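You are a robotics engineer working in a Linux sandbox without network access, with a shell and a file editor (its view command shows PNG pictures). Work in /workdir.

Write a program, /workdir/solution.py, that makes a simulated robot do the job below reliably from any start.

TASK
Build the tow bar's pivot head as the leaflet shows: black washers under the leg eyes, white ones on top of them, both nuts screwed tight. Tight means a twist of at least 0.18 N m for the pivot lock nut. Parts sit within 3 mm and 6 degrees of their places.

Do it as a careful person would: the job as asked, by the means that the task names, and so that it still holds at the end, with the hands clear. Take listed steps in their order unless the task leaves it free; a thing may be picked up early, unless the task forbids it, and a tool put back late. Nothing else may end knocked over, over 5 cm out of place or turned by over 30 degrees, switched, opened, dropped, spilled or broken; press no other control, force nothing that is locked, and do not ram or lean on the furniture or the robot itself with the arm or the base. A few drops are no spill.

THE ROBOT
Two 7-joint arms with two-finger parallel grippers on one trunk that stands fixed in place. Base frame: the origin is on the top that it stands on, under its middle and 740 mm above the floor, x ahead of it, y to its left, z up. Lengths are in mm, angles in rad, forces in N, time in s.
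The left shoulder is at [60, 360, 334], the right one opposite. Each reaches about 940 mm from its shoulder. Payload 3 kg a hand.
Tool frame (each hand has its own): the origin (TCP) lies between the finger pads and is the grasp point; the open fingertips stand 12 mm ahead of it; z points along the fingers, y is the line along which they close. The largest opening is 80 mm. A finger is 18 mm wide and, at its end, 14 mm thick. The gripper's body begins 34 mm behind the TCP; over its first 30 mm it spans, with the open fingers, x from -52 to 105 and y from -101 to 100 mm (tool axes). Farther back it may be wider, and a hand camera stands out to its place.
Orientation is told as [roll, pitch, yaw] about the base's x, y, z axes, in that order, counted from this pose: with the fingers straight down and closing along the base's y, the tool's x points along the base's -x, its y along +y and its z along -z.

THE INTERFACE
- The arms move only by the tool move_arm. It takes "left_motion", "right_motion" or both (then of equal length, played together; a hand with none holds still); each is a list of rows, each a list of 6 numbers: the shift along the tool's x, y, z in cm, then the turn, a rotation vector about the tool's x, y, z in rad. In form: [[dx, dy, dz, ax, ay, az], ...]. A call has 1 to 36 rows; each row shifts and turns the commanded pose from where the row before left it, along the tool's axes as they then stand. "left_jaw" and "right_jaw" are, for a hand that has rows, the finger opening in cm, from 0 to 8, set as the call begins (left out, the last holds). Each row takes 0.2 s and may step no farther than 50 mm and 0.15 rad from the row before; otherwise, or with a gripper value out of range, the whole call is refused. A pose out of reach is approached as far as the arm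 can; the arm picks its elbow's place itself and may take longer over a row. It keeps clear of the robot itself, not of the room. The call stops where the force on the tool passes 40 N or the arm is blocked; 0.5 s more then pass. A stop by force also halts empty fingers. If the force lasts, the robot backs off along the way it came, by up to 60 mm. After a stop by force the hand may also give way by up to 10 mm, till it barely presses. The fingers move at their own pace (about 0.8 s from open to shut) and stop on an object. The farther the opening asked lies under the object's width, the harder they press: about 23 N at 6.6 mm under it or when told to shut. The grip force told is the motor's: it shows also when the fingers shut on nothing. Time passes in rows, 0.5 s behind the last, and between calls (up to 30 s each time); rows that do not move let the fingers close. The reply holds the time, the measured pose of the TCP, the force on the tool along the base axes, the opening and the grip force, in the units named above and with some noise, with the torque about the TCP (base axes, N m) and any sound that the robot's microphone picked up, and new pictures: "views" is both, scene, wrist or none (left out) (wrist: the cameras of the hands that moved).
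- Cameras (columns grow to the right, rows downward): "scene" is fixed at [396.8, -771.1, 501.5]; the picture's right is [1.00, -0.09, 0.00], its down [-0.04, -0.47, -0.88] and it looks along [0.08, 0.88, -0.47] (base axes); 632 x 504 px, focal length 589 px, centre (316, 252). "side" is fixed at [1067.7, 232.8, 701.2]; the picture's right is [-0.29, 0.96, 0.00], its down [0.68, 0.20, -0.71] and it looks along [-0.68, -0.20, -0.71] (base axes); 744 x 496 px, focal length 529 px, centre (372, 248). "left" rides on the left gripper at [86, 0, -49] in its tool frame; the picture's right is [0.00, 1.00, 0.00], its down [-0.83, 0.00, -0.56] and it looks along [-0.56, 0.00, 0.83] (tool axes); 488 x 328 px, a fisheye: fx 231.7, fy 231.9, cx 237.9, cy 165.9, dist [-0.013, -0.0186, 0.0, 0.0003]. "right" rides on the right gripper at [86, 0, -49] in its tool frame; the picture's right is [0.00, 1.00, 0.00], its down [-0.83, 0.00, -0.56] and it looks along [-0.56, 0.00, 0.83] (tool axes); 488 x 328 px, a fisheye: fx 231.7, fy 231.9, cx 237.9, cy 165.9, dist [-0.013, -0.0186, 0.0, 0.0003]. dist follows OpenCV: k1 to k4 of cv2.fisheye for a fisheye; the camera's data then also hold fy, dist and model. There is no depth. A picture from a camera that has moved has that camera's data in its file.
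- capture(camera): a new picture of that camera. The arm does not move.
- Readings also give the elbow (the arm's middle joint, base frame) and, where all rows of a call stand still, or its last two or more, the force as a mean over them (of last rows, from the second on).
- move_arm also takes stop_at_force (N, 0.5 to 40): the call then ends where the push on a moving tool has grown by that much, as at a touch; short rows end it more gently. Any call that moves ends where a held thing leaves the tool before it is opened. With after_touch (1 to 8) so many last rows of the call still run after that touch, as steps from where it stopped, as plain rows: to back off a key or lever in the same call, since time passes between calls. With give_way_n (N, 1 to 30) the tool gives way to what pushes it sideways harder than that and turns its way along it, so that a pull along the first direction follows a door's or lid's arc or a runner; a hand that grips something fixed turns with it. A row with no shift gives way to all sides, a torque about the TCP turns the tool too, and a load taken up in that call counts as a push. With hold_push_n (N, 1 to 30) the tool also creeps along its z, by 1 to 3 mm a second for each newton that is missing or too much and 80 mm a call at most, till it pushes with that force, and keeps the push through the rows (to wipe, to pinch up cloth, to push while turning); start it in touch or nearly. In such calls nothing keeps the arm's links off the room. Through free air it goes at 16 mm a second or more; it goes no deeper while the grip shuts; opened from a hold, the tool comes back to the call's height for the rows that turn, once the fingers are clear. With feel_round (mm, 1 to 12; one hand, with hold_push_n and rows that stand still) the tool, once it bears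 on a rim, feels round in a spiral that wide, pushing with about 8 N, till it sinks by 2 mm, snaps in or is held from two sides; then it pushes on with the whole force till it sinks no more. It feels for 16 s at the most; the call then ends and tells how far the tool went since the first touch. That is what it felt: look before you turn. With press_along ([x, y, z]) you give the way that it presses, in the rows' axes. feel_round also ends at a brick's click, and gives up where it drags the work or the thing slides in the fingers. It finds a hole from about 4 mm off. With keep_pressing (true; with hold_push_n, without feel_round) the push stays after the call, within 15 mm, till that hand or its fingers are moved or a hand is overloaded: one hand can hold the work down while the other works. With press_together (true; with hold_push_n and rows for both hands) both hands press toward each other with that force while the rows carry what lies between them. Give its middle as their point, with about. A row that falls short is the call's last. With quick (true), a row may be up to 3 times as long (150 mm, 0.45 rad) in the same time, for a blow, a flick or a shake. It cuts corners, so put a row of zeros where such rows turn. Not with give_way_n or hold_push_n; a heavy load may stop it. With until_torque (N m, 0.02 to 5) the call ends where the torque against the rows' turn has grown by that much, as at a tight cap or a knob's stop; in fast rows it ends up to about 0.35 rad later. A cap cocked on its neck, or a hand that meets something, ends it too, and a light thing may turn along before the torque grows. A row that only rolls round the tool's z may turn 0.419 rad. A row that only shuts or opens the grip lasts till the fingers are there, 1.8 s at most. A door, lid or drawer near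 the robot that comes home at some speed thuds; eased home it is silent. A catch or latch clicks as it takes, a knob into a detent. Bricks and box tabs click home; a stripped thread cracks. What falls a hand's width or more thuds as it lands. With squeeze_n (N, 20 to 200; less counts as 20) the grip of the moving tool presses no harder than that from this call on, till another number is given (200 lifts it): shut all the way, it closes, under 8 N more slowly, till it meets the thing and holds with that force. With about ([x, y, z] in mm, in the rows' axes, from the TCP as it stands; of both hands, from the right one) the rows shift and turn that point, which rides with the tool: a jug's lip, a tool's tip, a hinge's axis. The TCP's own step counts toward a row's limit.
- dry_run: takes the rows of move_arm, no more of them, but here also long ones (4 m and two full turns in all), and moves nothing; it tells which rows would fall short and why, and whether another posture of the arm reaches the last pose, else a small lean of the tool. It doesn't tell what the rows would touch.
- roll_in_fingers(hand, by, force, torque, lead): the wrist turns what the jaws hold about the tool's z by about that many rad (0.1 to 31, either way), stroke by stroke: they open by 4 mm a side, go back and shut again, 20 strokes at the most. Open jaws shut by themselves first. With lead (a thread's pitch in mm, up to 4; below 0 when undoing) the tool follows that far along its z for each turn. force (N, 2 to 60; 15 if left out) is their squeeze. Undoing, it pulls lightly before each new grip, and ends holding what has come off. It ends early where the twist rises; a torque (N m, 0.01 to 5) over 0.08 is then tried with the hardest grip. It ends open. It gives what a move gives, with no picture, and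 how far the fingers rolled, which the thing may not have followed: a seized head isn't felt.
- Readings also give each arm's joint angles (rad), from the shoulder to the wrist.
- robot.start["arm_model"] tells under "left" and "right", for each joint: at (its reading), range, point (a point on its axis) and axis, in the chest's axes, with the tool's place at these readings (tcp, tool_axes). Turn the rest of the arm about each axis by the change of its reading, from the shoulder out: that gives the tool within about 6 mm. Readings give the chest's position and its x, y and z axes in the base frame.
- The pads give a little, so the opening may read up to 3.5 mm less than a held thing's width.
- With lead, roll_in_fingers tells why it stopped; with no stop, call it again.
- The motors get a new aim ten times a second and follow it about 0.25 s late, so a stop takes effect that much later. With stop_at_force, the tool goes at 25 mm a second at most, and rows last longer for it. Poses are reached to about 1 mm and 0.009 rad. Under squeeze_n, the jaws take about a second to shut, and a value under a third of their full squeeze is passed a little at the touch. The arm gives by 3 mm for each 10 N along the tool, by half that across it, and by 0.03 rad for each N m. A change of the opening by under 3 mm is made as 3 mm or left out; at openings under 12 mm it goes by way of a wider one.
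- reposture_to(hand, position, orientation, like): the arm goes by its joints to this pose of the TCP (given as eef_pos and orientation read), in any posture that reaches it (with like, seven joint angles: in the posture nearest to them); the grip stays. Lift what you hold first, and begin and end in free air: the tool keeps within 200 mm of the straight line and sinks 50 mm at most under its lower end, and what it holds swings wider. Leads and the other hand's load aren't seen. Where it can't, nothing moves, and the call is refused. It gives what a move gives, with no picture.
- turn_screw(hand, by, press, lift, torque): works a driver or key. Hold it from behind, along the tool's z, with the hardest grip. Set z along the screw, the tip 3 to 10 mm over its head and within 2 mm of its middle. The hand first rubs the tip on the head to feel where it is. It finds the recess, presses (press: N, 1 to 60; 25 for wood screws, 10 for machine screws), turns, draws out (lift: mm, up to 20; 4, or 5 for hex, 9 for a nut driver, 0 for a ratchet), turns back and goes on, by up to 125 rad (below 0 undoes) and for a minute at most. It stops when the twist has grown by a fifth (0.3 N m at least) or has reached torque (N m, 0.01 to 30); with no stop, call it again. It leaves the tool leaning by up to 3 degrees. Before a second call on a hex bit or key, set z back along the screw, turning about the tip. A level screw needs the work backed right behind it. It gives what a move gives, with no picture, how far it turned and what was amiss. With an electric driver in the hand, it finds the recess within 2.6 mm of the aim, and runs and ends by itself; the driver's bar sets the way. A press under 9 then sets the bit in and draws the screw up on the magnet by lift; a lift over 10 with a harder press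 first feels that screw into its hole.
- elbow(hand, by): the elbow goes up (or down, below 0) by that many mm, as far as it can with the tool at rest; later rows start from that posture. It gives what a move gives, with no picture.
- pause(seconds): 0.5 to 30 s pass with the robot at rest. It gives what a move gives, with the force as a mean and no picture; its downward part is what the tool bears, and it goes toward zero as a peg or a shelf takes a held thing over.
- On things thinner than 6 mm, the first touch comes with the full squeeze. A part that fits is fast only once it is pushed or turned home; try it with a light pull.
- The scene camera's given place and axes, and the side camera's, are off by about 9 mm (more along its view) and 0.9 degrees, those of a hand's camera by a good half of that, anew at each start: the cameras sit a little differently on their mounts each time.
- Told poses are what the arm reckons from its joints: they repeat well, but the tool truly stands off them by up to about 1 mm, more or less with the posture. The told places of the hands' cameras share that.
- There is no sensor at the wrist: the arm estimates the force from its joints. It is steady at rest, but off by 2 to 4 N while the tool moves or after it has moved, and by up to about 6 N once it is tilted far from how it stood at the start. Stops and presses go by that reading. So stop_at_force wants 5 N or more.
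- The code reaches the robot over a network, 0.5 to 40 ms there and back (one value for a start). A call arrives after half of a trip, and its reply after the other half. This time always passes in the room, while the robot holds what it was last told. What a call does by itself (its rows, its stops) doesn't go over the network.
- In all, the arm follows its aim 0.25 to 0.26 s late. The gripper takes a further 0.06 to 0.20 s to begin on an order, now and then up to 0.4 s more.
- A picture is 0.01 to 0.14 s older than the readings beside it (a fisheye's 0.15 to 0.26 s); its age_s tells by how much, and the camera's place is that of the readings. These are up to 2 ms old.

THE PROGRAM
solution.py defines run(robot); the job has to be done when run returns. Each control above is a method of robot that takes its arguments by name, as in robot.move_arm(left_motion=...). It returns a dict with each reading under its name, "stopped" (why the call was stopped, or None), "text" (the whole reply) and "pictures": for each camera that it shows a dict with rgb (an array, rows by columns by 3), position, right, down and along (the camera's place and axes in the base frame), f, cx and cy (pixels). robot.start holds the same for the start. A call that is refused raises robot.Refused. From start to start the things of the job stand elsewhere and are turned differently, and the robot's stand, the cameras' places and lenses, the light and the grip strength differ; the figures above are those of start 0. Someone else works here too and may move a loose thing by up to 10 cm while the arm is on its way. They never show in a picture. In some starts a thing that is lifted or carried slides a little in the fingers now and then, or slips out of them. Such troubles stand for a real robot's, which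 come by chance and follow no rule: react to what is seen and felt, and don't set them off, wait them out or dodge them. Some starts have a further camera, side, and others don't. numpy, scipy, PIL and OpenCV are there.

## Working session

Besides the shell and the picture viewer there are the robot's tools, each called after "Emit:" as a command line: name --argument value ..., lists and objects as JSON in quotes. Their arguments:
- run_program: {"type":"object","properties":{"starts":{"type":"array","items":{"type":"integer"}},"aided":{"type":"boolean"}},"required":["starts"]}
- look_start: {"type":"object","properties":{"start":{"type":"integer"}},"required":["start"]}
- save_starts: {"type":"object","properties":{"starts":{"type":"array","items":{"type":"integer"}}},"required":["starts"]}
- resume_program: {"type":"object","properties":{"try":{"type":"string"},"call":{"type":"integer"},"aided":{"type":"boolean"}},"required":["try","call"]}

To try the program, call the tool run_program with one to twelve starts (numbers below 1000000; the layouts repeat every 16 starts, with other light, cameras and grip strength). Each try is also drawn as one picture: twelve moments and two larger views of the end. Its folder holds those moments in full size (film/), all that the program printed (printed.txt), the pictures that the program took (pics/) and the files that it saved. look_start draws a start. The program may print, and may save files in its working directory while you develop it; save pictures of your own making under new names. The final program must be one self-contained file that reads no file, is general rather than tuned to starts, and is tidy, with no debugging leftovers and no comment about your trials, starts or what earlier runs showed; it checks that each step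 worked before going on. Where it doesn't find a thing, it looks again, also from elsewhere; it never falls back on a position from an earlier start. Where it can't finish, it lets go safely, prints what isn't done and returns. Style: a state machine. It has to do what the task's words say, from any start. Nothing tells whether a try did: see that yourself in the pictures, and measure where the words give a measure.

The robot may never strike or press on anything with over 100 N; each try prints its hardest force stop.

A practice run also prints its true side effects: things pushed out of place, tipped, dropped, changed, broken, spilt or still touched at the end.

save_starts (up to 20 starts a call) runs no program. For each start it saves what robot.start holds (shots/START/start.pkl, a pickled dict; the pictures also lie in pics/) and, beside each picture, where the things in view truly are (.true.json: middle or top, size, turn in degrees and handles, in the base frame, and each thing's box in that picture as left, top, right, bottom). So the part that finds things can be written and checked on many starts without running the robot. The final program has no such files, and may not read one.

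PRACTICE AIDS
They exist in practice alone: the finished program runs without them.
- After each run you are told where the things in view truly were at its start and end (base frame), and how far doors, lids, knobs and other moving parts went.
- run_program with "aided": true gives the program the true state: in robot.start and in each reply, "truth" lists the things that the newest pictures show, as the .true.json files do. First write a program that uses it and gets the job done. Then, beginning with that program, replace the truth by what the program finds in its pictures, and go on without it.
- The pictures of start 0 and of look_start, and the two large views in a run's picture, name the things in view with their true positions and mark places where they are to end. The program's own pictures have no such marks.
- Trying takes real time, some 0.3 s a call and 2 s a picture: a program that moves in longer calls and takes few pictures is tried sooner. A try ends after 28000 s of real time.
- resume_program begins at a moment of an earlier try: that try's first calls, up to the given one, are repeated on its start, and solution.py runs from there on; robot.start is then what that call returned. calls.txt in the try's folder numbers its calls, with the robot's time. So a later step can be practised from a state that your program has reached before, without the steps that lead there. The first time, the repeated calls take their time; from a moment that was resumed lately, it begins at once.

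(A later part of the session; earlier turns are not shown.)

```bash
cd /workdir; sed -n 300,600p src/c_job.py; cat dev/debug.py dev/build.py dev/res.py dev/lg.py dev/pv.py; ls runs; nproc
```

```text
            self.drop_leads(self.part)
            return State.CHOOSE
        self.close_ups = [first, second]
        place = self.measure(place)
        if place is not None:
            self.part = place
            return State.GRASP
        if self.tries["look again"] < 2:
            return State.INSPECT
        self.leads[kind] += self.leads_in([second])
        self.drop_leads(self.part)
        return State.CHOOSE

    def measure(self, rough):
        """The part's place by the close-ups, or None if they do not show such a part."""
        kind, pictures = self.kind, self.close_ups
        place, share = fit_flat(pictures, kind, rough)
        note("  flat", place, share, match(pictures, kind, place), pic=True)  #D
        level = min(LEVELS, key=lambda z: abs(z - place[2]))
        if share > 0.6 and match(pictures, kind, place) > 0.3 and abs(level - place[2]) < 2.5:
            place[2] = level
            return fit(pictures, kind, place, kind.leeway(3, 0, 3))[0]
        if kind.height < 5:
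            middles = [min([rough[:3] + 25, *blobs(picture, kind, rough[2], 12)], key=lambda m: apart(m, rough))
                       for picture in pictures]
            place, share = fit_leaning(pictures, kind, crossing(pictures, np.array(middles) + kind.height * UP))
            note("  leaning", place, share, match(pictures, kind, place))  #D
            if share > 0.6 and tilt_of(place) > 8 and place[2] < 40:
                return place
        return None

    def grasps(self, opening):
        """The hand's poses that would grip the part, those with most room for the fingers first."""
        kind, place = self.kind, self.part
        foot = point_of(place, (0, kind.grip, kind.tips))
        yaws, leans = place[3] + np.array(kind.sides or range(0, 360, 15)), (0, -30, -40, -50)
        if kind is NUT:
            yaws += flats_of_nut(self.close_ups, place) - place[3]
        if tilt_of(place) > 8:
            downhill = bearing(axes_of(place)[:, 2])
            drop = kind.width / 2 * np.sin(np.radians(tilt_of(place)))
            foot = foot + 6 * heading(downhill) - min(4, drop - 1) * UP
            yaws, leans = (downhill, downhill + 180), (0,)
        across = np.linspace(kind.width / 2 + 3, opening / 2 + 15, 8)
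        prints = grid(np.linspace(-10, 10, 9), np.append(across, -across), [0])
        room, boxes, ranked = self.obstacles(), hand_boxes(opening), []
        for yaw, lean in product(yaws, leans):
            pose = wound(Pose(foot, yaw, lean))
            corner = 9 if lean and kind.height < 10 else 0
            pose = pose.moved(pose.axes @ (-corner, 0, TIP))
            ground = (foot * (1, 1, 0) + place[2] * UP) + prints @ Pose(foot, yaw).axes.T
            cost = (clutter(self.close_ups, ground) - lean / 60 + abs(pose.yaw - self.arm.pose.yaw) / 2000
                    + 0.3 * ramp(clearance(pose, boxes, room), 25, 3) + self.tries[round(yaw / 15) % 24] / 2)
            ranked.append((cost, pose))
        return [pose for _, pose in sorted(ranked, key=lambda entry: entry[0])]

    def grasp(self):
        self.attempt(f"grip the {self.kind.name}", 12)
        kind, arm, opening = self.kind, self.arm, self.kind.width + 11
        pose = next((pose for pose in self.grasps(opening)
                     if self.travel(pose.back(35), opening, then=[pose])), None)
        if pose is None:
            self.drop_leads(self.part)
            return State.CHOOSE
        self.tries["look again"] = 0
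        place, share = fit([self.picture()], kind, self.part, kind.leeway(1.5, 0, 1))
        note("  above", pose.p, pose.yaw, pose.lean, "moved", place - self.part, share, pic=True)  #D
        if share < 0.4 or apart(place, self.part) > 3:
            return State.INSPECT
        pose, self.part = pose.moved(place[:3] - self.part[:3]), place
        on_ground = kind is WASHER and tilt_of(place) < 8
        if arm.home_in(pose.back(24)) and not arm.lower(17, pose.axes[:, 2], step=3):
            arm.lower(10 if on_ground else 7, pose.axes[:, 2], step=1)
        note("  down", arm.p - pose.p, arm.reply["stopped"], arm.reply["left_contact_force"])  #D
        if arm.p[2] - pose.p[2] > 2:
            self.tries[round(pose.yaw / 15) % 24] += 1
            return State.RECOVER
        if arm.reply["stopped"]:
            arm.move(arm.pose.moved(0.6 * UP))
        arm.set_jaws(0)
        self.held = place_from((place[:3] - arm.p) @ arm.axes, arm.axes.T @ axes_of(place))
        note("  gripped", arm.width, arm.reply["left_grip_force"], self.held)  #D
        self.held[1], self.held[4] = 0, 0
        self.held[3] = 90 * round(self.held[3] / 90) if kind.period else 0
        if not self.holds():
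            return State.RECOVER
        self.drop_leads(place)
        self.emptied.append(place)
        arm.move(arm.pose.back(15), step=5)
        return State.CARRY if abs(self.held[5]) < 8 else State.SET_DOWN

    # ----- putting it on -----

    def carry(self):
        """Brings the part over its seat, and checks its place in the hand and the yoke's."""
        self.attempt(f"bring the {self.kind.name} to the yoke", 12)
        if not any(self.holds() and self.travel(pose) for pose in self.hand_over_seat(BOLT_TOP + 10)):
            return State.SET_DOWN if self.holds() else State.RECOVER
        picture = self.picture()
        held, share = self.see_in_hand(picture, 1)
        if share < 0.4:
            held, share = self.see_in_hand(picture, 5)
        if share < 0.4:
            return State.SET_DOWN
        self.held = held
        if abs(held[5]) > (4 if self.kind is NUT else 8):
            return State.SET_DOWN
        yoke, share = fit([picture.without(self.load())], YOKE, self.yoke, YOKE.leeway(1, 0, 0.3))
        note("  yoke", (yoke - self.yoke)[[0, 1, 3]], share)  #D
        if share > 0.4:
            self.yoke = yoke
        return State.INSERT

    def insert(self):
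        """Lowers the part over its pin or bolt, feeling for the hole where it catches."""
        self.attempt(f"fit the {self.kind.name}", 6)
        step, arm = self.step, self.arm
        above = min(self.hand_over_seat(step.entry + 3), key=lambda pose: abs(pose.yaw - arm.pose.yaw))
        clear = above.moved((BOLT_TOP - step.entry) * UP)
        bottom = max(above.p[2] - (step.entry + 3 - step.seat) - 1.5, LOWEST_TCP)
        if step.entry < BOLT_TOP and arm.move(clear, step=8):
            arm.lower(BOLT_TOP - step.entry - 3, step=4)
        if self.holds() and (arm.reply["stopped"] or not arm.home_in(above)):
            arm.move(clear, step=8)
            return State.CARRY
        for again in range(3):
            if not self.holds():
                return State.RECOVER
            if again:
                arm.feel_for_hole(3)
                note("  felt", self.underside(), (arm.p - above.p)[:2], arm.reply["left_contact_force"], extra=arm.reply)  #D
            for reach, pace in ((6, 1), (80, 2)):
                if arm.pose.p[2] > bottom + 0.3 and arm.lower(min(reach, arm.pose.p[2] - bottom), step=pace):
                    break
            note("  lowered", self.underside(), bool(arm.reply["stopped"]), arm.reply["left_contact_force"], (arm.p - above.p)[:2])  #D
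            if self.holds() and self.underside() < step.home:
                return State.SCREW if step.kind is NUT else State.RELEASE
        arm.move(arm.pose.at(clear.p[2]), step=5)
        return State.CARRY

    def turn_nut(self, angle, turn):
        """Turns the nut on by up to that angle, with a new grip first if the wrist needs room."""
        arm, middle = self.arm, easy_yaw(self.arm.p)
        if arm.pose.yaw - (middle - WRIST_SWING) < 12:
            arm.set_jaws(NUT.width + 11)
            arm.roll(-60 * ((middle + WRIST_SWING - arm.pose.yaw) // 60))
            arm.set_jaws(0)
        angle = min(angle, arm.pose.yaw - (middle - WRIST_SWING))
        arm.roll(angle, THREAD_LEAD, turn)
        return angle

    def screw(self):
        """Runs the nut down till it is nearly on its washer."""
        left = (self.underside() - self.step.seat - 0.8) / THREAD_LEAD * 360
        while left > 1:
            left -= self.turn_nut(left, 22)
            note("  stroke", left, self.underside(), self.arm.width, self.arm.reply["left_contact_force"])  #D
        return State.TIGHTEN

    def tighten(self):
        """Turns on in small steps till the nut holds so fast that it forces the jaws apart."""
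        arm, narrowest = self.arm, self.arm.width
        for _ in range(80):
            self.turn_nut(12, 6)
            narrowest = min(narrowest, arm.width)
            if arm.width > narrowest + 0.4:
                break
        twist = arm.twist()
        note("  tight", _, twist, arm.width, narrowest, arm.reply["left_grip_force"], self.underside())  #D
        for _ in range(3):  #D
            self.arm.roll(3); note("    on", arm.twist(), arm.width)  #D
        arm.set_jaws(NUT.width + 11)
        twist -= arm.twist()
        note("  twist", twist)  #D
        return State.RELEASE

    def release(self):
        self.arm.set_jaws(self.kind.width + 11)
        self.held = None
        self.arm.move(self.arm.pose.at(max(self.arm.pose.p[2], BOLT_TOP) + 25), step=10)
        return State.VERIFY

    def verify(self):
        """Looks whether the part sits in its place, and where the yoke is now."""
        step, kind = self.step, self.kind
        yaw = self.yoke[3] + (180 if step.x > 0 else 0)
        target = point_of(self.yoke, (step.x, 0, step.seat + kind.height))
        first = self.look_at(target, 170 - target[2], (38, 44), yaw)
        second = self.look_at(target, 170 - target[2], (14, 20), unlike=first)
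        pictures = [first, second]
        yoke, share = fit(pictures, YOKE, self.yoke, YOKE.leeway(1.5, 0, 1))
        note("  yoke", (yoke - self.yoke)[[0, 1, 3]], share, pic=True)  #D
        self.yoke = yoke
        seat = self.seat_of(step)
        place, share = fit(pictures, kind, seat, kind.leeway(2, 3, 3, 3), (5, 3, 2, 1.5))
        note("  seated", place - seat, share, match(pictures, kind, place))  #D
        self.done += 1
        self.tries.clear()
        return State.CHOOSE

    # ----- when something goes wrong -----

    def bare_spots(self):
        """Places on the bench that the last survey showed bare, the nearest first."""
        spots = point_of(self.yoke, grid(np.arange(-300, 301, 20), np.arange(-180, 121, 20), [0]))
        patch = self.patch()
        bare = clutter(self.scan, spots[:, None] + patch) < 0.04
        room, boxes = self.obstacles(), hand_boxes(80)
        return [spot for spot in sorted(spots[bare], key=lambda spot: apart(spot, self.arm.p))
                if apart(spot, OTHER_SHOULDER) > 240 and apart(spot, SHOULDER) < REACH - 70
                and clearance(Pose(spot + TIP * UP, self.yoke[3]), boxes, room) > 15]

    def patch(self):
        """Points that cover the ground that the part and the fingers need."""
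        radius = np.linalg.norm(self.kind.hull[:, :2] - (0, self.kind.grip), axis=1).max() + 24
        points = grid(spaced(-radius, radius, 4), spaced(-radius, radius, 4), [0])
        return points[np.linalg.norm(points, axis=1) < radius]

    def set_down(self):
        """Lays the part level on a bare spot, so that it can be gripped anew."""
        self.attempt(f"lay the {self.kind.name} down", 6)
        arm, lean, tried = self.arm, float(np.clip(self.held[5], -50, 25)), []
        for spot in self.bare_spots():
            if not self.holds():
                return State.RECOVER
            if len(tried) == 6 or any(apart(spot, other) < 50 for other in tried):
                continue
            tried.append(spot)
            picture = self.look_at(spot, 150, (16, 28))
            if not picture or np.nansum(seen([picture.without(self.load())], "clutter", spot + self.patch())) > 0.05 * len(self.patch()):
                continue
            poses = (wound(Pose(spot, arm.pose.yaw + turn, lean)) for turn in (0, 45, -45, 90, -90, 180))
            poses = (pose.moved(-pose.axes @ point_of(self.held, (0, self.kind.grip, 0))) for pose in poses)
            if any(self.holds() and self.travel(pose.moved(25 * UP), then=[pose.moved(5 * UP)], look=False)
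                   for pose in poses):
                arm.lower(31)
                note("  set down", spot, arm.p, lean, self.underside(), arm.reply["stopped"])  #D
                self.part = place_from(arm.p + arm.axes @ self.held[:3], arm.axes @ axes_of(self.held))
                self.part[[2, 4, 5]] = 0
                self.tries["look again"] = 0
                self.let_go()
                return State.INSPECT
        raise Stuck("found no bare spot to lay the part on")

    def let_go(self):
        self.arm.set_jaws(self.kind.width + 11)
        self.held = None
        self.arm.move(self.arm.pose.back(40), step=10)

    def recover(self):
        """Opens the hand, which has missed or lost the part, and looks about for the part."""
        self.attempt(f"keep hold of the {self.kind.name}", 8)
        note("  recover", self.arm.p, self.arm.width, extra=self.arm.reply)  #D
        below = self.arm.p * (1, 1, 0)
        self.let_go()
        pictures = [self.look_at(below, 230, (angle, 32)) for angle in (30, 8)]
        self.leads[self.kind] = self.leads_in([picture for picture in pictures if picture], 6)
        note("  looked about", pic=True)  #D
        return State.CHOOSE

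    def finish(self):
        self.arm.move(self.arm.pose.at(220))
        print("The pivot head is built and both nuts are tight.")

    def give_up(self):
        print(f"Stopped: {self.trouble}. Not done:", ", ".join(s.kind.name for s in STEPS[self.done:]))


def run(robot):
    robot = Spy(robot)  #D
    Job(robot).run()


class Spy:
    now = None
    def __init__(s, robot):
        s.r, s.start, s.Refused, s.n, s.pic, s.t, s.dry = robot, robot.start, robot.Refused, 0, 0, 0, 0
        Spy.now, s.keys = s, {'truth'}
    def __getattr__(s, name):
        def call(**kw):
            s.n += 1; s.dry += name == "dry_run"
            reply = getattr(s.r, name)(**kw)
            if reply.get("pictures"):
                s.pic += 1
                for d in reply["pictures"].values(): d["n"] = s.pic
            for k in set(reply) - set(s.start) - s.keys:
                if not any(w in k for w in ("stopped in", "mean force", "in reach", "went since")): s.keys.add(k); note("  key", k, reply[k])
            s.t = reply.get("time", s.t)
            if reply.get("stopped") and "as much as was asked" not in reply["stopped"] and "feel_round" not in kw: note("  !!", s.n, name, reply["stopped"])
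            for line in reply["text"].split("\n"):
                if "sound" in line or "heard" in line: note("  !!", s.n, line)
            return reply
        return call


def note(*args, t=False, pic=False, extra=None):
    def f(a):
        if isinstance(a, (np.ndarray, list)) and len(a) and not isinstance(a[0], tuple):
            return "[" + " ".join(f"{v:.1f}" for v in np.ravel(a)) + "]"
        return f"{a:.2f}" if isinstance(a, (float, np.floating)) else str(a)
    s = Spy.now
    tail = [f"t={s.t:.0f} #{s.n}"] * t + [f"pic{s.pic}"] * pic
    if extra: tail += [l for l in extra["text"].split("\n") if not l.startswith(("left_", "right_", "chest", "time", "truth", "stops so", "left joints", "right joints"))]
    LOG.write(" ".join([*map(f, args), *tail]) + "\n"); LOG.flush()


LOG = open("log.txt", "w")

FITS = []
_fit = fit
def fit(pictures, kind, place, spread, reaches=(4, 3, 2, 1.5)):
    import sys, pickle
    out = _fit(pictures, kind, place, spread, reaches)
    who = sys._getframe(1).f_code.co_name
    if who not in ("settle", "fit_leaning", "fit_flat"):
        with open("fits.pkl", "ab") as f:
            pickle.dump(dict(who=who, kind=kind.name, guess=np.array(place), place=out[0], share=out[1], bench=pictures[0].bench,
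                             pics=[(p.n, p.p, p.R, np.packbits(p.clear[::4, ::4])) for p in pictures]), f)
    return out


RESUME = None
def hook(job, state):
    import pickle, base64, zlib
    global RESUME
    if RESUME:
        d = pickle.loads(zlib.decompress(base64.b64decode(RESUME))); RESUME = None
        state = State[d.pop("state")]; d.pop("call"); pose, job.arm.aimed_axes = d.pop("arm"); job.arm.pose = Pose(*pose)
        K = {s.kind.name: s.kind for s in STEPS}; d["leads"] = {K[k]: v for k, v in d["leads"].items()}
        job.__dict__.update(d)
    note(state.name, job.done, t=True)
    d = {k: v for k, v in job.__dict__.items() if k not in ("robot", "arm", "scan", "close_ups", "leads")}
    d.update(state=state.name, call=Spy.now.n, leads={k.name: v for k, v in job.leads.items()},
             arm=((job.arm.pose.p, job.arm.pose.yaw, job.arm.pose.lean), job.arm.aimed_axes))
    with open("states.pkl", "ab") as f: pickle.dump(d, f)
    return state
"""build.py [final] : puts the sources together into solution.py"""
import sys,re,glob
final='final' in sys.argv
s=''.join(open(f).read() for f in sorted(glob.glob('/workdir/src/[a-z]_*.py')))
if final:
    s=''.join(l for l in s.splitlines(True) if not l.rstrip().endswith('#D'))
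else:
    s+=open('/workdir/dev/debug.py').read()
    for f in sys.argv[1:]: s+='\n'+open(f).read()
compile(s,'solution.py','exec')
open('/workdir/solution.py','w').write(s); print(len(s.splitlines()),'lines')
"""res.py RUN STATE DONE [nth] : writes dev/hook.py that resumes there; prints the call"""
import sys,pickle,base64,zlib
def stream(f):
    with open(f,'rb') as h:
        while True:
            try: yield pickle.load(h)
            except EOFError: return
if __name__=='__main__':
    run,state,done=sys.argv[1:4]; n=int((sys.argv+[0])[4])
    d=[d for d in stream(f'/workdir/runs/{run}/states.pkl') if d['state']==state and d['done']==int(done)][n]
    open('/workdir/dev/hook.py','w').write('RESUME = %r\n'%base64.b64encode(zlib.compress(pickle.dumps(d))).decode()); print('call',d['call'])
"""lg.py RUN [from_done [to_done]] : compact log"""
import sys,re
run=sys.argv[1]; lo=int(sys.argv[2]) if len(sys.argv)>2 else 0; hi=int(sys.argv[3]) if len(sys.argv)>3 else 99
done=0; out=[]
for l in open(f'/workdir/runs/{run}/log.txt'):
    m=re.match(r'([A-Z_]+) (\d+) t=(\d+) #(\d+)',l)
    if m:
        done=int(m[2])
        if lo<=done<=hi and m[1] in('CHOOSE','SURVEY','RECOVER','SET_DOWN','GIVE_UP','CALIBRATE','FINISH','LOCATE'): out.append(f'\n{m[1][:3]}{done}#{m[4]}')
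        continue
    if not lo<=done<=hi or 'stroke' in l: continue
    l=re.sub(r'stopped in row \d+ \(left hand\):? ?','',l.strip()); l=re.sub(r'; the commanded pose.*','',l).replace('the left tool went since the first touch','went').replace('the force on the tool changed by as much as was asked','touch')
    l=re.sub(r'( -?0\.0)+\]',']',l); l=re.sub(r'(\d\d)\.\d+',r'\1',l) if l.startswith(('above','recover','set down')) else l
    out.append(' | '+l.replace(', ',','))
print(''.join(out))
"""pv.py out cols scale RUN:n[,n..] ... : montage of the run's pictures by ordinal"""
import sys,glob; sys.path.insert(0,'/workdir/dev')
from mont import mont
def files(run): return sorted(glob.glob(f'/workdir/runs/{run}/pics/*_left.png'),key=lambda f:int(f.split('/')[-1].split('_')[0]))
if __name__=='__main__':
    F=[];L=[]
    for a in sys.argv[4:]:
        run,ns=a.split(':'); fs=files(run)
        for n in ns.split(','): F.append(fs[int(n)]); L.append(f'{run[9:]}:{n}')
    mont(F,sys.argv[1],int(sys.argv[2]),float(sys.argv[3]),True,L)
002_start7
003_start0
004_start0
005_start0
006_start0
007_start0
008_start0
009_start0
010_start0
011_start0
012_start0
013_start1
013_start12
013_start6
013_start8
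014_start0
014_start10
014_start11
014_start13
014_start14
014_start15
014_start2
014_start3
014_start4
014_start5
014_start7
014_start9
015_start0
015_start4
016_start4
017_start4
018_start4
019_start17
019_start18
019_start19
019_start22
019_start23
019_start26
019_start28
019_start30
2
```

```bash
cd /workdir; python3 dev/lg.py 019_start30 | cut -c1-900; ls runs/019_start30 | head -20
```

```text
 | key left joints allow a turn about the tool's z of [4.5 -2.6]
SUR0#2 | no survey from 740 85
CAL0#22 | leaflet [262.5 193.3] [-0.7 0.7] 210.00 | calibrated [446.4 -7.1 44.6] [442.1 -5.5 0.0 45.0 0.0 0.0 -1.4 -5.0 -0.3 0.0 -0.1 -0.6] 0.80 8 3 [119.0 95.0 74.0] | leaflet [272.2 191.9] [-0.7 0.7] 210.00
CHO0#34 | red bumper [(0.46,175,-107),(0.37,175,-106),(0.27,176,-107),(0.23,176,-106)] | flat [175.8 -107.2 4.6] 0.99 0.53 pic18 | above [176 -107 35] -15 0 moved [0.3] 0.92 pic19 | down [0.8 -0.0 0.8] None [0.3 -0.9 1.5] | gripped 22.00 33.00 [-0.8 -0.1 -32.5 14.8 0.0 0.2] | in hand [-0.3 -0.0 -32.3 0.0 -0.3 0.9] moved [0.6 -0.0 0.2 0.0 -0.3 0.7] 0.45 0.31 pic20 | yoke [0.2 0.7 0.1] 0.74 | lowered 12.63 True [0.9 -0.8 3.0] [0.7 0.2] | yoke [0.2 -0.6 -0.1] 0.82 pic22 | seated [-0.1 -0.4 0.6 0.0 -0.1] 0.84 0.43
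CHO1#63 | bushing [(0.73,218,-63),(0.69,217,-65),(0.67,133,-149),(0.62,218,-64)] | flat [218.2 -64.7 4.3] 0.77 0.73 pic24 | above [218 -64 37] -15 0 moved [-0.0 -0.2] 0.88 pic25 | down [0.2 0.1 0.2] None [-0.9 0.3 1.9] | gripped 23.20 33.00 [-0.3 -0.1 -33.5 14.7 0.1 0.2] | in hand [0.7 -0.0 -33.3 0.0 0.1 0.8] moved [1.0 -0.0 0.2 0.0 0.1 0.6] 0.78 0.79 pic26 | yoke [-0.7 -0.6 -0.1] 0.87 | lowered 12.56 True [0.0 0.4 2.3] [0.0 0.2] | yoke [0.2 0.3 -0.1] 0.88 pic28 | seated [0.3 0.1 0.1 0.0 -0.5] 0.60 0.34
CHO2#89 | bushing [(0.67,133,-149),(0.37,133,-150),(0.32,135,-147),(0.3,133,-149)] | flat [133.8 -149.6 4.6] 0.91 0.90 pic30 | above [133 -150 37] -135 0 moved [0.3 0.3] 0.88 pic31 | down [0.2 -0.3 -0.1] None [0.3 2.0 2.2] | gripped 23.30 33.10 [-0.1 -0.5 -33.5 134.9 -0.1 0.2] | in hand [-0.4 -0.2 -33.4 0.0 -0.4 2.0] moved [-0.2 -0.2 0.1 0.0 -0.4 1.8] 0.58 0.65 pic32 | yoke [0.5 0.7 0.3] 0.70 | lowered 20.41 True [2.2 3.9 1.7] [0.9 0.4] | felt 11.01 [1.1 0.9] [1.7 0.9 1.7] went: [0.1,0.6,-0.6] it sank and bears again,or is held from two sides | lowered 11.01 False [1.6 0.7 1.1] [0.9 0.8] | yoke [-0.2 -0.3] 0.78 pic34 | seated [-0.7 -0.6 0.5 0.0 -0.2 -0.9] 0.54 0.25
CHO3#115 | black thrust washer [(0.5,352,-220),(0.5,352,-219),(0.46,289,-284),(0.45,289,-283)] | flat [354.6 -219.9 12.2] 0.56 0.85 pic36 | leaning [353.9 -220.1 13.5 0.0 -2.3 2.1] 0.63 0.84 | flat [353.1 -220.3 13.3] 0.73 0.89 pic38 | above [353 -220 25] -240 0 moved [-0.8 0.8] 0.53 pic39 | down [0.4 -0.1 -0.8] None [-1.0 0.7 3.6] | gripped 43.60 32.50 [0.3 0.2 -11.7 -120.0 -0.1 0.1] | !! 136 move_arm the held thing left the tool
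REC3#136 | recover [448 -25 94] 9.70 the held thing left the tool | looked about pic42
CHO3#142 | black thrust washer [(0.71,565,-52),(0.03,411,-51)] | flat [565.6 -53.3 0.4] 0.95 0.97 pic44 | above [565 -53 12] -180 0 moved [0.2 0.3] 0.92 pic45 | down [0.7 -0.2 1.4] touch | gripped 44.40 32.80 [0.6 -0.1 -13.9 180.0 0.2 0.3] | in hand [0.8 0.1 -13.7 0.0 0.4 -1.0] moved [0.2 0.1 0.2 0.0 0.4 -1.3] 0.64 0.49 pic46 | yoke [-0.3 -0.5 -0.3] 0.96 | lowered 28.00 False [0.0 0.4 -0.5] [-0.7 0.7] | yoke [0.3 0.1] 0.89 pic48 | seated [-0.4 0.9 1.0 0.0 -0.4 0.9] 0.62 0.27
CHO4#173 | black thrust washer [(0.03,411,-51)] | flat [408.9 -39.0 9.1] 0.29 0.20 pic50 | leaning [427.1 -27.0 58.2 0.0 -8.0 -42.4] 0.23 0.08 | flat [410.0 -39.0 9.2] 0.33 0.26 pic52 | leaning [396.0 -69.6 1.5 0.0 17.5 -26.6] 0.16 0.11
CHO4#181
SUR4#181 | no survey from 740 85
CHO4#201 | black thrust washer [(0.62,289,-284),(0.53,289,-285),(0.3,289,-284),(0.2,592,128)] | flat [289.4 -284.3 13.9] 0.75 0.89 pic64 | above [289 -284 25] -210 0 moved [-0.3 0.1] 0.58 pic65 | down [0.6 -0.2 0.9] None [1.3 0.6 3.1] | gripped 43.60 33.30 [0.3 0.1 -12.5 -150.1 -0.1 0.3] | key heard thud | !! 214 move_arm the held thing left the tool | !! 214 heard: thud
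REC4#214 | recover [381 -95 95] 3.90 heard: thud the held thing left the tool | looked about pic67
CHO4#220 | black thrust washer [(0.77,388,-105),(0.68,386,-104)] | flat [389.7 -105.4 -0.9] 0.89 0.86 pic69 | above [389 -105 12] 30 0 moved [0.2 -0.1] 0.67 pic70 | down [-0.3 0.5 0.8] None [-1.6 0.0 1.6] | gripped 43.80 33.20 [-0.1 -0.4 -13.2 -30.1 0.2 -0.1] | in hand [0.8 0.3 -12.8 0.0 0.0 -1.5] moved [0.9 0.3 0.4 0.0 0.0 -1.4] 0.65 0.37 pic71 | yoke [0.2 1.1 0.1] 0.74 | lowered 28.75 False [-0.5 0.2 3.1] [-0.0 -0.2] | yoke [-0.1 -0.3 0.2] 0.80 pic73 | seated [-0.5 -0.7 1.0 0.0 2.0 -1.8] 0.70 0.25
CHO5#245 | leg eye [(0.93,644,186),(0.9,590,132),(0.54,643,187),(0.49,590,134)] | flat [643.7 187.7 4.3 44.8] 0.78 0.88 pic75 | above [667 163 28] -45 0 moved [0.3 -0.4 0.0 -0.1] 0.61 pic76 | down [0.1 -0.2] None [-1.4 0.9 3.0] | gripped 25.90 33.00 [-34.2 0.1 -24.4 89.7 -0.1 0.1] | in hand [-34.1 -0.6 -23.9 89.7 -1.3 -0.3] moved [0.2 -0.6 0.5 -0.3 -1.3 -0.5] 0.65 0.63 pic77 | yoke [0.1 -0.8] 0.92 | lowered 18.97 False [1.1 1.3 0.6] [0.1 0.4] | yoke [-0.8 -0.1 -0.4] 0.84 pic79 | seated [-0.6 0.9 2.0 0.8 0.7 5.7] 0.80 0.48
CHO6#272 | leg eye [(0.9,590,132),(0.49,590,134),(0.49,590,134),(0.49,591,134)] | flat [589.2 133.4 4.4 45.3] 0.74 0.89 pic81 | above [613 109 28] -44 0 moved [1.3 -0.1 0.0 -0.1] 0.61 pic82 | down [-0.4 0.2 0.2] None [-1.4 0.8 1.6] | gripped 25.90 33.50 [-33.5 0.0 -24.8 89.8 0.0 -0.3] | in hand [-33.9 -0.1 -24.2 89.8 -0.8 -0.8] moved [-0.4 -0.1 0.6 -0.2 -0.8 -0.5] 0.58 0.58 pic83 | yoke [1.0 0.3 0.2] 0.73 | lowered 17.26 False [1.4 0.5 1.3] [0.4 0.4] | yoke [-0.5 0.3 0.1] 0.70 pic85 | seated [-0.2 0.9 0.8 0.3 4.2 2.7] 0.73 0.49
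CHO7#300 | white thrust washer [(1.0,236,-232),(1.0,300,-167),(0.99,300,-168),(0.97,235,-231)] | flat [236.0 -231.0 14.3] 0.87 0.97 pic87 | above [236 -230 25] -30 0 moved [0.0 -0.3] 0.69 pic88 | down [-0.7 -0.2 0.3] None [2.0 1.2 3.4] | gripped 43.50 32.50 [0.6 0.6 -12.7 29.9 0.3 -0.2] | in hand [1.9 0.2 -12.2 0.0 -2.3 0.6] moved [1.2 0.2 0.5 0.0 -2.3 0.8] 0.50 0.58 pic89 | yoke [-0.9 -0.5 -0.2] 0.73 | lowered 40.10 True [-0.1 -0.7 4.1] [0.1] | yoke [0.5 -0.1] 0.76 pic91 | seated [1.2 0.2 1.8 0.0 -0.9 4.5] 0.72 0.73
CHO8#330 | white thrust washer [(1.0,300,-167),(0.99,300,-168),(0.97,299,-166),(0.94,300,-168)] | flat [300.3 -167.3 14.1] 0.98 1.00 pic93 | above [299 -167 25] -75 0 moved [0.3 -0.3] 0.80 pic94 | down [0.2 0.1] None [-0.4 0.2 3.4] | gripped 44.80 33.10 [0.1 -0.2 -12.5 74.8 0.1 -0.1] | in hand [0.2 -0.0 -12.2 0.0 -0.4 -1.8] moved [0.2 -0.0 0.3 0.0 -0.4 -1.7] 0.44 0.38 pic95 | yoke [0.2 1.0 0.2] 0.53 | lowered 39.58 False [-1.7 1.4 8.9] [0.1 0.1] | yoke [0.1 -0.5] 0.76 pic97 | seated [-0.0 -1.3 1.4 0.0 4.1 0.7] 0.67 0.72
CHO9#357 | top plate [(0.53,570,250)] | flat [569.6 250.2 12.7 45.0] 1.00 0.50 pic99 | above [569 250 26] 44 0 moved [-0.3 -0.2 0.0 0.1] 1.00 pic100 | down [-0.5 -0.3 -0.5] None [-1.0 0.7 2.6] | gripped 49.80 32.60 [0.6 -0.1 -12.4 -0.1 -0.1 0.3] | in hand [0.6 0.3 -12.0 -0.3 -0.2] moved [0.1 0.3 0.4 -0.3 -0.2 -0.3] 0.95 0.26 pic101 | yoke [-0.1 0.7 -0.1] 0.69 | lowered 57.80 True [1.7 0.7 -3.3] [0.3] | felt 43.50 [0.9 -0.3] [-0.6 1.0 0.2] went: [0.8,-0.3,] it sank and bears again,or is held from two sides | lowered 43.50 True [0.1 -0.1 -0.1] [1.0 -0.1] | yoke [0.7 -0.6 0.1] 0.68 pic103 | seated [0.8 0.2 0.0 -0.0 -0.2 0.3] 0.73 0.57
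CHO10#385 | bolt washer [(0.78,69,-122),(0.75,453,-151),(0.51,68,-121),(0.51,68,-121)] | key left hand would fall short row 2,3 (row 2: the arm would meet the robot's body; short by 21.0 mm and 0.017 rad; another posture of the arm reaches the last pose) | key left hand out of reach,approached as far as the arm can row 5 (row 5: the arm would meet the robot's body; short by 6.0 mm and 0.07 rad) | key the left upper arm leant on something,up to 6 N | SHORT [14.6 6.1 88.0] 0.19 {} | flat [70.3 -120.2 -0.9] 0.96 0.83 pic106 | above [71 -120 12] -240 0 moved [-0.6 -0.3] 0.91 pic107 | down [1.1 -0.0 -0.8] touch | gripped 28.80 33.00 [0.5 1.0 -12.1 -120.3 -0.2 -0.1] | in hand [0.5 -0.2 -12.2 0.0 -0.6 0.2] moved [0.1 -0.2 -0.1 0.0 -0.6 0.3] 0.89 0.59 pic108 | yoke [-0.7 0.5 -0.1] 0.57 | lowered 50.92 True [1.1 2.0 3.6] [0.5 0.7] | yoke [0.9 0.1] 0.66 pic110 | seated [-0.7 -0.1 -0.8 0.0 -0.9] 0.
CHO11#457 | bolt washer [(0.75,453,-151),(0.45,453,-149),(0.41,452,-151),(0.26,708,223)] | flat [452.4 -149.3 -1.8] 0.92 0.92 pic112 | above [453 -148 12] -105 0 moved [-0.4 0.5] 0.73 pic113 | down [0.4 -0.3 -1.4] None [0.0 2.3 6.1] | gripped 28.50 33.60 [-0.6 -0.7 -11.1 104.8 0.1] | in hand [-0.6 0.4 -11.2 0.0 0.6 0.5] moved [-0.0 0.4 -0.1 0.0 0.6 0.5] 0.56 0.18 pic114 | yoke [0.9 -1.1 0.1] 0.49 | lowered 72.26 True [-1.1 1.5 2.9] [-0.1 -0.1] | felt 51.06 [-1.5 1.1] [0.8 0.8 2.8] went: [-1.3,1.3,-20.9] it sank and bears again,or is held from two sides | lowered 50.96 False [0.2 1.3 5.0] [-1.4 1.0] | yoke [-1.5 0.9 0.3] 0.69 pic116 | seated [-0.3 0.1 -1.1 0.0 -0.3 -2.0] 0.66 0.35
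CHO12#480 | lock nut [(0.38,748,175),(0.15,693,228),(0.04,694,230)] | flat [748.0 175.3 3.5] 0.69 0.87 pic118 | above [747 175 21] 15 0 moved [-1.2 0.6] 0.62 pic119 | down [-0.6 0.2 0.6] None [-0.7 2.3 1.3] | gripped 23.00 32.90 [0.5 -0.3 -18.1 -15.3 -0.1] | in hand [0.3 0.1 -18.2 0.0 0.3 -0.3] moved [-0.2 0.1 -0.1 0.0 0.3 -0.3] 0.68 0.50 pic120 | yoke [0.5 0.0 -0.2] 0.56 | lowered 72.26 True [0.2 1.8 1.4] [0.6 0.5] | felt 65.86 [1.3 1.7] [0.3 1.0 2.2] went: [0.0,0.1,-0.2] it sank and bears again,or is held from two sides | lowered 65.86 True [-0.9 1.4 2.5] [1.3 1.6] | tight 15 0.26 23.60 23.10 33.40 55.96 | on 0.30 24.00 | on 0.38 24.40 | on 0.30 24.90 | twist 0.24 | yoke [-0.1 0.0 -0.2] 0.71 pic122 | seated [-0.5 0.5 -1.3 0.0 -0.6 1.5] 0.65 0.60
CHO13#579 | lock nut [(0.15,693,228),(0.04,694,230)] | flat [695.5 229.6 3.8] 0.88 0.90 pic124 | above [695 229 21] -104 0 moved [-0.1 0.4] 0.81 pic125 | down [-0.7 0.0 0.1] None [0.0 0.5 2.6] | gripped 23.30 33.30 [-0.2 0.8 -17.6 104.8 0.3 0.2] | in hand [-0.6 -0.2 -17.8 0.0 0.4 -2.1] moved [-0.4 -0.2 -0.2 0.0 0.4 -2.2] 0.45 -0.32 pic126 | yoke [0.6 0.3 0.2] 0.60 | lowered 68.13 True [0.0 0.5 2.7] [-0.9 -0.3] | !! 638 move_arm the held thing left the tool | SHORT [-0.2 0.3 5.0] 0.02 {} | tight 79 -0.06 0.00 0.00 25.90 58.14 | on 0.01 0.00 | on 0.08 0.00 | on 0.07 0.00 | twist -0.12 | yoke [0.9 -1.1 -0.8] 0.12 pic128 | seated [-1.4 0.4 0.7 0.0 0.3 -0.5] 0.19 -0.01
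CHO14#761
FIN14#761
calls.txt
film
film.png
fits.pkl
log.txt
pics
printed.txt
solution.py
states.pkl
```

View /workdir/start0/pics/000_side.png

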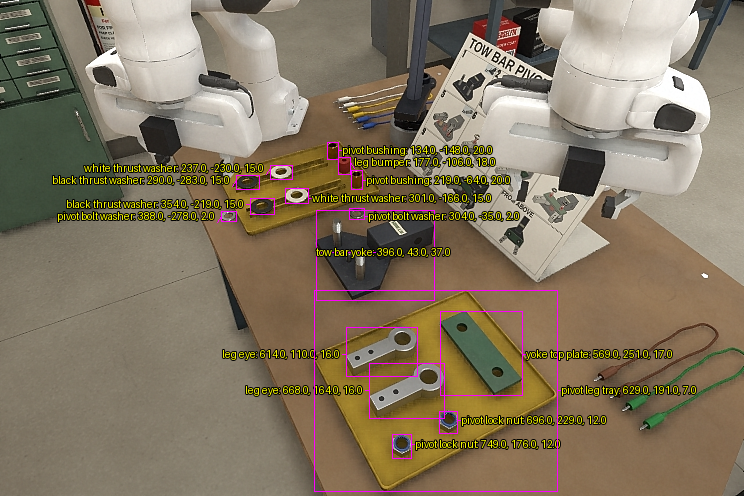

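```bash
cd /workdir; grep -n "" runs/019_start30/log.txt | sed -n '/CHOOSE 13/,$p' | cut -c1-170 | head -50; sed -n '630,642p' runs/019_start30/calls.txt | cut -c1-260; cat runs/019_start30/printed.txt | tail -20 | cut -c1-400
```

```text
300:CHOOSE 13 t=796 #579
301:lock nut [(0.15, 693, 228), (0.04, 694, 230)]
302:INSPECT 13 t=796 #579
303:  flat [695.5 229.6 3.8 0.0 0.0 0.0] 0.88 0.90 pic124
304:GRASP 13 t=800 #583
305:  above [695.6 229.7 21.5] -104.74 0 moved [-0.1 0.4 0.0 0.0 0.0 0.0] 0.81 pic125
306:  down [-0.7 0.0 0.1] None [0.0 0.5 2.6]
307:  gripped 23.30 33.30 [-0.2 0.8 -17.6 104.8 0.3 0.2]
308:CARRY 13 t=813 #593
309:  in hand [-0.6 -0.2 -17.8 0.0 0.4 -2.1] moved [-0.4 -0.2 -0.2 0.0 0.4 -2.2] 0.45 -0.32 pic126
310:  yoke [0.6 0.3 0.2] 0.60
311:INSERT 13 t=819 #595
312:  lowered 68.13 True [0.0 0.5 2.7] [-0.9 -0.3]
313:SCREW 13 t=826 #601
314:  stroke 2130.10 67.13 23.10 [-1.7 -1.2 1.6]
315:  stroke 1890.06 66.12 23.10 [-4.0 2.3 1.5]
316:  stroke 1650.06 64.72 23.10 [-5.7 3.6 1.5]
317:  stroke 1410.04 63.72 23.10 [-4.3 -1.1 2.4]
318:  stroke 1170.07 63.12 23.10 [-9.0 1.8 6.8]
319:  stroke 930.04 61.92 23.10 [-4.9 0.6 8.1]
320:  stroke 690.05 59.92 23.10 [-7.3 1.6 1.6]
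321:  stroke 450.04 59.62 23.10 [-5.4 1.2 3.1]
322:  stroke 210.07 58.62 24.60 [-2.5 -3.2 2.7]
323:  !! 638 move_arm stopped in row 11 (left hand): the held thing left the tool; the commanded pose is now the measured one
324:  stroke 0.00 57.94 0.00 [-0.3 -0.3 1.5]
325:TIGHTEN 13 t=913 #638
326:SHORT [-0.2 0.3 5.0] 0.02 {}
327:  tight 79 -0.06 0.00 0.00 25.90 58.14
328:    on 0.01 0.00
329:    on 0.08 0.00
330:    on 0.07 0.00
331:  twist -0.12
332:RELEASE 13 t=1047 #754
333:VERIFY 13 t=1049 #756
334:  yoke [0.9 -1.1 -0.8] 0.12 pic128
335:  seated [-1.4 0.4 0.7 0.0 0.3 -0.5] 0.19 -0.01
336:CHOOSE 14 t=1059 #761
337:FINISH 14 t=1059 #761
630 894.0 s move_arm
631 895.9 s move_arm
632 898.9 s move_arm
633 900.6 s move_arm
634 903.5 s move_arm
635 905.5 s move_arm
636 908.4 s move_arm
637 909.9 s move_arm
638 913.1 s move_arm
639 914.3 s move_arm
640 915.4 s move_arm
641 917.9 s move_arm
642 920.8 s move_arm
The pivot head is built and both nuts are tight.
```

View /workdir/runs/019_start30/film.png

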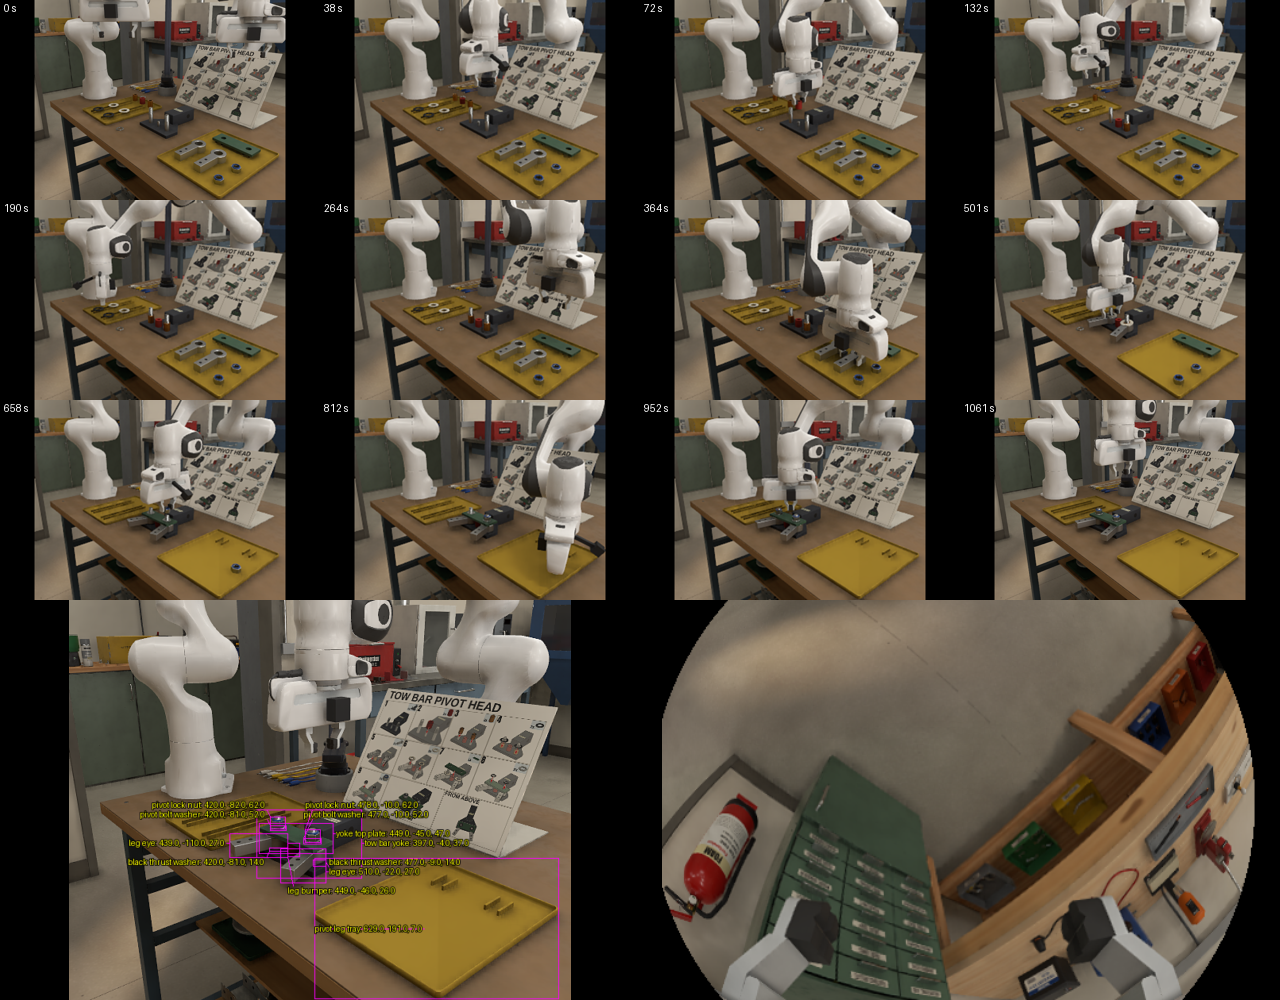

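```bash
cd /workdir; for r in 015_start0 015_start4 019_start17 019_start18 019_start19 019_start22 019_start23 019_start26 019_start28 019_start30; do echo == $r; awk '/^GRASP/{d=$2} /gripped/{ if (d==3||d==4||d==7||d==8) printf "%s:%s %s z%s y%s | ", d,$2,$3,$6,$7} /left the tool/{ if ($1=="!!") printf "SLIP(%s,%s) ", d, $7}' runs/$r/log.txt; echo; done
```

```text
== 015_start0
3:43.70 [-0.1 z-119.8 y-0.0 | 4:43.70 [-0.3 z180.0 y0.1 | 7:44.90 [0.0 z15.0 y-0.1 | SLIP(7,15) 7:44.90 [0.2 z75.0 y0.0 | 8:44.40 [-6.7 z-47.9 y0.2 | 
== 015_start4
3:44.70 [0.4 z14.9 y0.1 | 4:44.90 [-0.4 z-165.0 y-0.2 | 7:44.90 [-0.1 z15.0 y0.1 | 8:43.30 [0.7 z-119.9 y0.0 | 
== 019_start17
3:44.80 27.50 z-13.0 y-104.4 | 4:44.80 26.80 z-12.7 y-164.6 | 
== 019_start18
3:44.80 30.30 z-13.1 y15.5 | 4:44.80 29.90 z-13.3 y75.5 | 7:44.80 30.50 z-13.0 y15.2 | 8:44.80 30.30 z-12.6 y75.3 | 
== 019_start19
3:44.80 25.10 z-12.8 y-134.7 | 4:44.80 24.70 z-13.2 y-165.3 | 7:44.80 25.20 z-12.7 y15.1 | 8:44.80 25.30 z-12.4 y-165.1 | 
== 019_start22
3:44.90 27.90 z-12.8 y14.7 | 4:44.90 27.90 z-13.0 y-165.1 | SLIP(4,8) 4:44.90 28.50 z-8.3 y137.0 | 4:44.60 28.30 z-12.7 y149.8 | 7:44.90 28.00 z-13.0 y15.1 | 8:44.90 27.90 z-13.2 y-165.2 | 
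== 019_start23
3:43.70 26.60 z-13.0 y-119.9 | 4:44.70 26.60 z-12.7 y-164.9 | SLIP(4,35) 4:43.20 26.60 z-13.7 y-45.2 | 4:45.00 26.90 z-12.7 y29.9 | 
== 019_start26
3:44.40 38.00 z-13.0 y30.1 | 4:43.20 37.70 z-12.9 y15.0 | 4:43.40 38.20 z-12.7 y15.0 | 7:44.40 37.80 z-12.2 y30.1 | 8:44.20 37.70 z-12.3 y15.2 | SLIP(8,18) 
== 019_start28
3:43.70 25.70 z-12.4 y-120.3 | 4:44.90 26.00 z-12.6 y74.7 | 7:44.90 26.00 z-12.9 y14.7 | 8:44.90 25.90 z-13.4 y74.9 | 
== 019_start30
3:43.60 32.50 z-11.7 y-120.0 | SLIP(3,15) 3:44.40 32.80 z-13.9 y180.0 | 4:43.60 33.30 z-12.5 y-150.1 | SLIP(4,30) 4:43.80 33.20 z-13.2 y-30.1 | 7:43.50 32.50 z-12.7 y29.9 | 8:44.80 33.10 z-12.5 y74.8 | SLIP(13,11) 
```

```bash
cd /workdir; python3 dev/lg.py 019_start23 3 5 | cut -c1-700 | head -20; echo; python3 dev/lg.py 019_start26 7 8 | cut -c1-800 | head -6
```

```text
CHO3#111 | black thrust washer [(0.51,333,-195),(0.47,333,-198),(0.46,266,-258),(0.45,332,-197)] | flat [332.2 -197.1 15.0] 0.60 0.84 pic36 | leaning [332.1 -197.3 15.0 0.0 -4.8 -0.2] 0.69 0.85 | flat [333.2 -197.0 13.1] 0.80 0.87 pic38 | above [333 -197 25] -240 0 moved [0.0] 0.84 pic39 | down [-0.4 0.1 0.5] None [0.6 -0.5 1.5] | gripped 43.70 26.60 [-0.3 -0.3 -13.0 -119.9 -0.0 -0.1] | in hand [-0.7 -1.0 -13.2 0.0 0.4 -1.5] moved [-0.4 -1.0 -0.2 0.0 0.4 -1.3] 0.62 0.44 pic40 | yoke [-0.9 -0.3 -0.1] 0.98 | lowered 27.93 False [-0.1 0.3 2.1] [0.2 0.7] | yoke [0.5 0.3 0.1] 0.95 pic42 | seated [0.6 1.4 0.6 0.0 -0.7 1.2] 0.64 0.28
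CHO4#141 | black thrust washer [(0.46,266,-258),(0.42,267,-258),(0.33,267,-257),(0.26,267,-258)] | flat [266.5 -257.6 12.7] 0.84 0.81 pic44 | above [266 -257 25] -195 0 moved [-0.1 0.1] 0.69 pic45 | down [-0.2 -0.1 0.2] None [-0.2 0.1 0.6] | gripped 44.70 26.60 [-0.1 -0.2 -12.7 -164.9 0.0 -0.1] | !! 157 move_arm the held thing left the tool
REC4#157 | recover [402 -72 95] 0.80 the held thing left the tool | looked about pic47
CHO4#163 | black thrust washer [(0.06,327,46),(0.06,327,46)] | nothing there 0.17 0.10 pic48
CHO4#165
SUR4#165 | no survey from 740 85
CHO4#185 | black thrust washer [(0.05,338,32),(0.05,489,19),(0.04,330,44),(0.04,341,-118)] | flat [337.8 37.9 4.2] 0.26 0.14 pic60 | leaning [362.7 12.8 40.7 0.0 6.0 -40.3] 0.17 0.01 | flat [342.1 -0.2 -2.1] 0.15 0.10 pic62 | leaning [358.9 -11.5 24.3 0.0 36.6 -42.4] 0.22 0.03
CHO4#193 | black thrust washer [(0.05,489,19),(0.04,341,-118),(0.03,467,37)] | flat [466.8 7.5 12.8] 0.65 0.29 pic64 | leaning [510.3 27.4 63.0 0.0 18.8 -38.6] 0.15 0.05 | flat [465.4 7.9 12.2] 0.65 0.26 pic66 | leaning [471.5 52.5 50.8 0.0 5.8 32.1] 0.16 0.04
CHO4#201 | black thrust washer [(0.05,321,-9),(0.04,341,-118),(0.03,467,37)] | nothing there 0.06 0.04 pic67
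CHO4#203 | black thrust washer [(0.04,341,-118),(0.04,457,23),(0.03,467,37)] | nothing there 0.23 0.07 pic68
CHO4#205 | black thrust washer [(0.04,457,23),(0.03,467,37)] | flat [465.2 7.4 12.2] 0.62 0.26 pic70 | leaning [491.5 16.4 22.7 0.0 20.3 37.7] 0.22 0.06 | flat [464.8 7.6 13.3] 0.68 0.29 pic72 | leaning [472.4 -14.8 10.6 0.0 35.4 16.5] 0.37 0.12
CHO4#213 | black thrust washer [(0.04,339,5),(0.03,393,-59)] | flat [351.0 -7.1 9.8] 0.13 0.08 pic74 | leaning [343.2 37.9 66.5 0.0 34.3 -24.3] 0.18 0.14 | nothing there 0.11 0.05 pic75
CHO4#219 | black thrust washer [(0.03,393,-59)] | flat [409.1 -64.1 8.4] 0.36 0.29 pic77 | leaning [419.6 -91.3 -14.8 0.0 40.5 4.6] 0.22 0.05 | flat [408.4 -64.2 10.6] 0.34 0.26 pic79 | leaning [419.5 -86.0 4.7 0.0 36.7 16.1] 0.21 0.09
CHO4#227
SUR4#227 | no survey from 740 85
CHO4#247 | black thrust washer [(0.06,491,22),(0.04,391,-58),(0.04,329,43),(0.03,353,47)] | flat [466.4 7.3 12.1] 0.60 0.28 pic91 | leaning [482.8 10.1 -10.0 0.0 1.9 -28.1] 0.24 0.10 | nothing there 0.29 0.11 pic92
CHO4#253 | black thrust washer [(0.04,391,-58),(0.04,329,43),(0.03,353,47),(0.03,409,66)] | flat [407.5 -63.6 16.3] 0.31 0.26 pic94 | leaning [380.5 -62.2 9.8 0.0 8.2 -42.6] 0.21 0.09 | flat [408.3 -64.7 9.6] 0.35 0.25 pic96 | leaning [396.3 -60.2 36.6 0.0 15.9 4.3] 0.30 0.20
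CHO4#261 | black thrust washer [(0.04,329,43),(0.03,353,47),(0.03,409,66)] | flat [321.4 57.8 15.4] 0.13 0.11 pic98 | leaning [321.8 55.2 0.9 0.0 -8.9 9.5] 0.13 0.13 | nothing there 0.17 0.11 pic99
CHO4#267 | black thrust washer [(0.03,353,47),(0.03,409,66)] | flat [365.4 38.5 2.4] 0.21 0.08 pic101 | leaning [312.9 -10.6 135.5 0.0 23.1 -13.7] 0.22 0.08 | flat [353.9 53.2 16.6] 0.19 0.12 pic103 | leaning [385.2 30.1 51.9 0.0 -38.5 9.7] 0.17 0.03


CHO7#386 | white thrust washer [(0.99,279,-232),(0.98,208,-287),(0.98,278,-231),(0.93,279,-231)] | flat [279.0 -231.8 13.1] 0.91 0.98 pic64 | above [279 -231 25] -30 0 moved [-0.4 0.2] 0.83 pic65 | down [-0.5 -0.0 -0.2] None [1.2 -0.8 -1.0] | gripped 44.40 37.80 [0.5 0.3 -12.2 30.1 0.1 -0.3] | in hand [0.9 -0.2 -11.8 0.0 1.3 -2.8] moved [0.4 -0.2 0.4 0.0 1.3 -2.6] 0.56 0.63 pic66 | yoke [-0.6 -0.7 -0.2] 0.80 | lowered 39.48 True [0.6 0.1 0.1] [0.3 -0.4] | yoke [0.0 0.4] 0.82 pic68 | seated [1.3 0.2 1.9 0.0 0.1 3.3] 0.71 0.74
CHO8#416 | white thrust washer [(0.98,208,-287),(0.91,207,-287),(0.83,207,-287),(0.76,208,-287)] | flat [207.3 -287.0 13.1] 0.94 0.98 pic70 | above [205 -286 28] -15 -30 moved [0.4 0.1] 0.96 pic71 | down [0.1 0.3] None [1.7 0.6] | gripped 44.20 37.70 [9.4 0.0 -12.3 15.2 0.1 -30.3]
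SET8#464 | key heard thud | !! 466 move_arm the held thing left the tool | !! 466 heard: thud | !! 468 heard: thud
REC8#468 | recover [520 -200 100] 0.00 heard: thud | looked about pic75
CHO8#474
```

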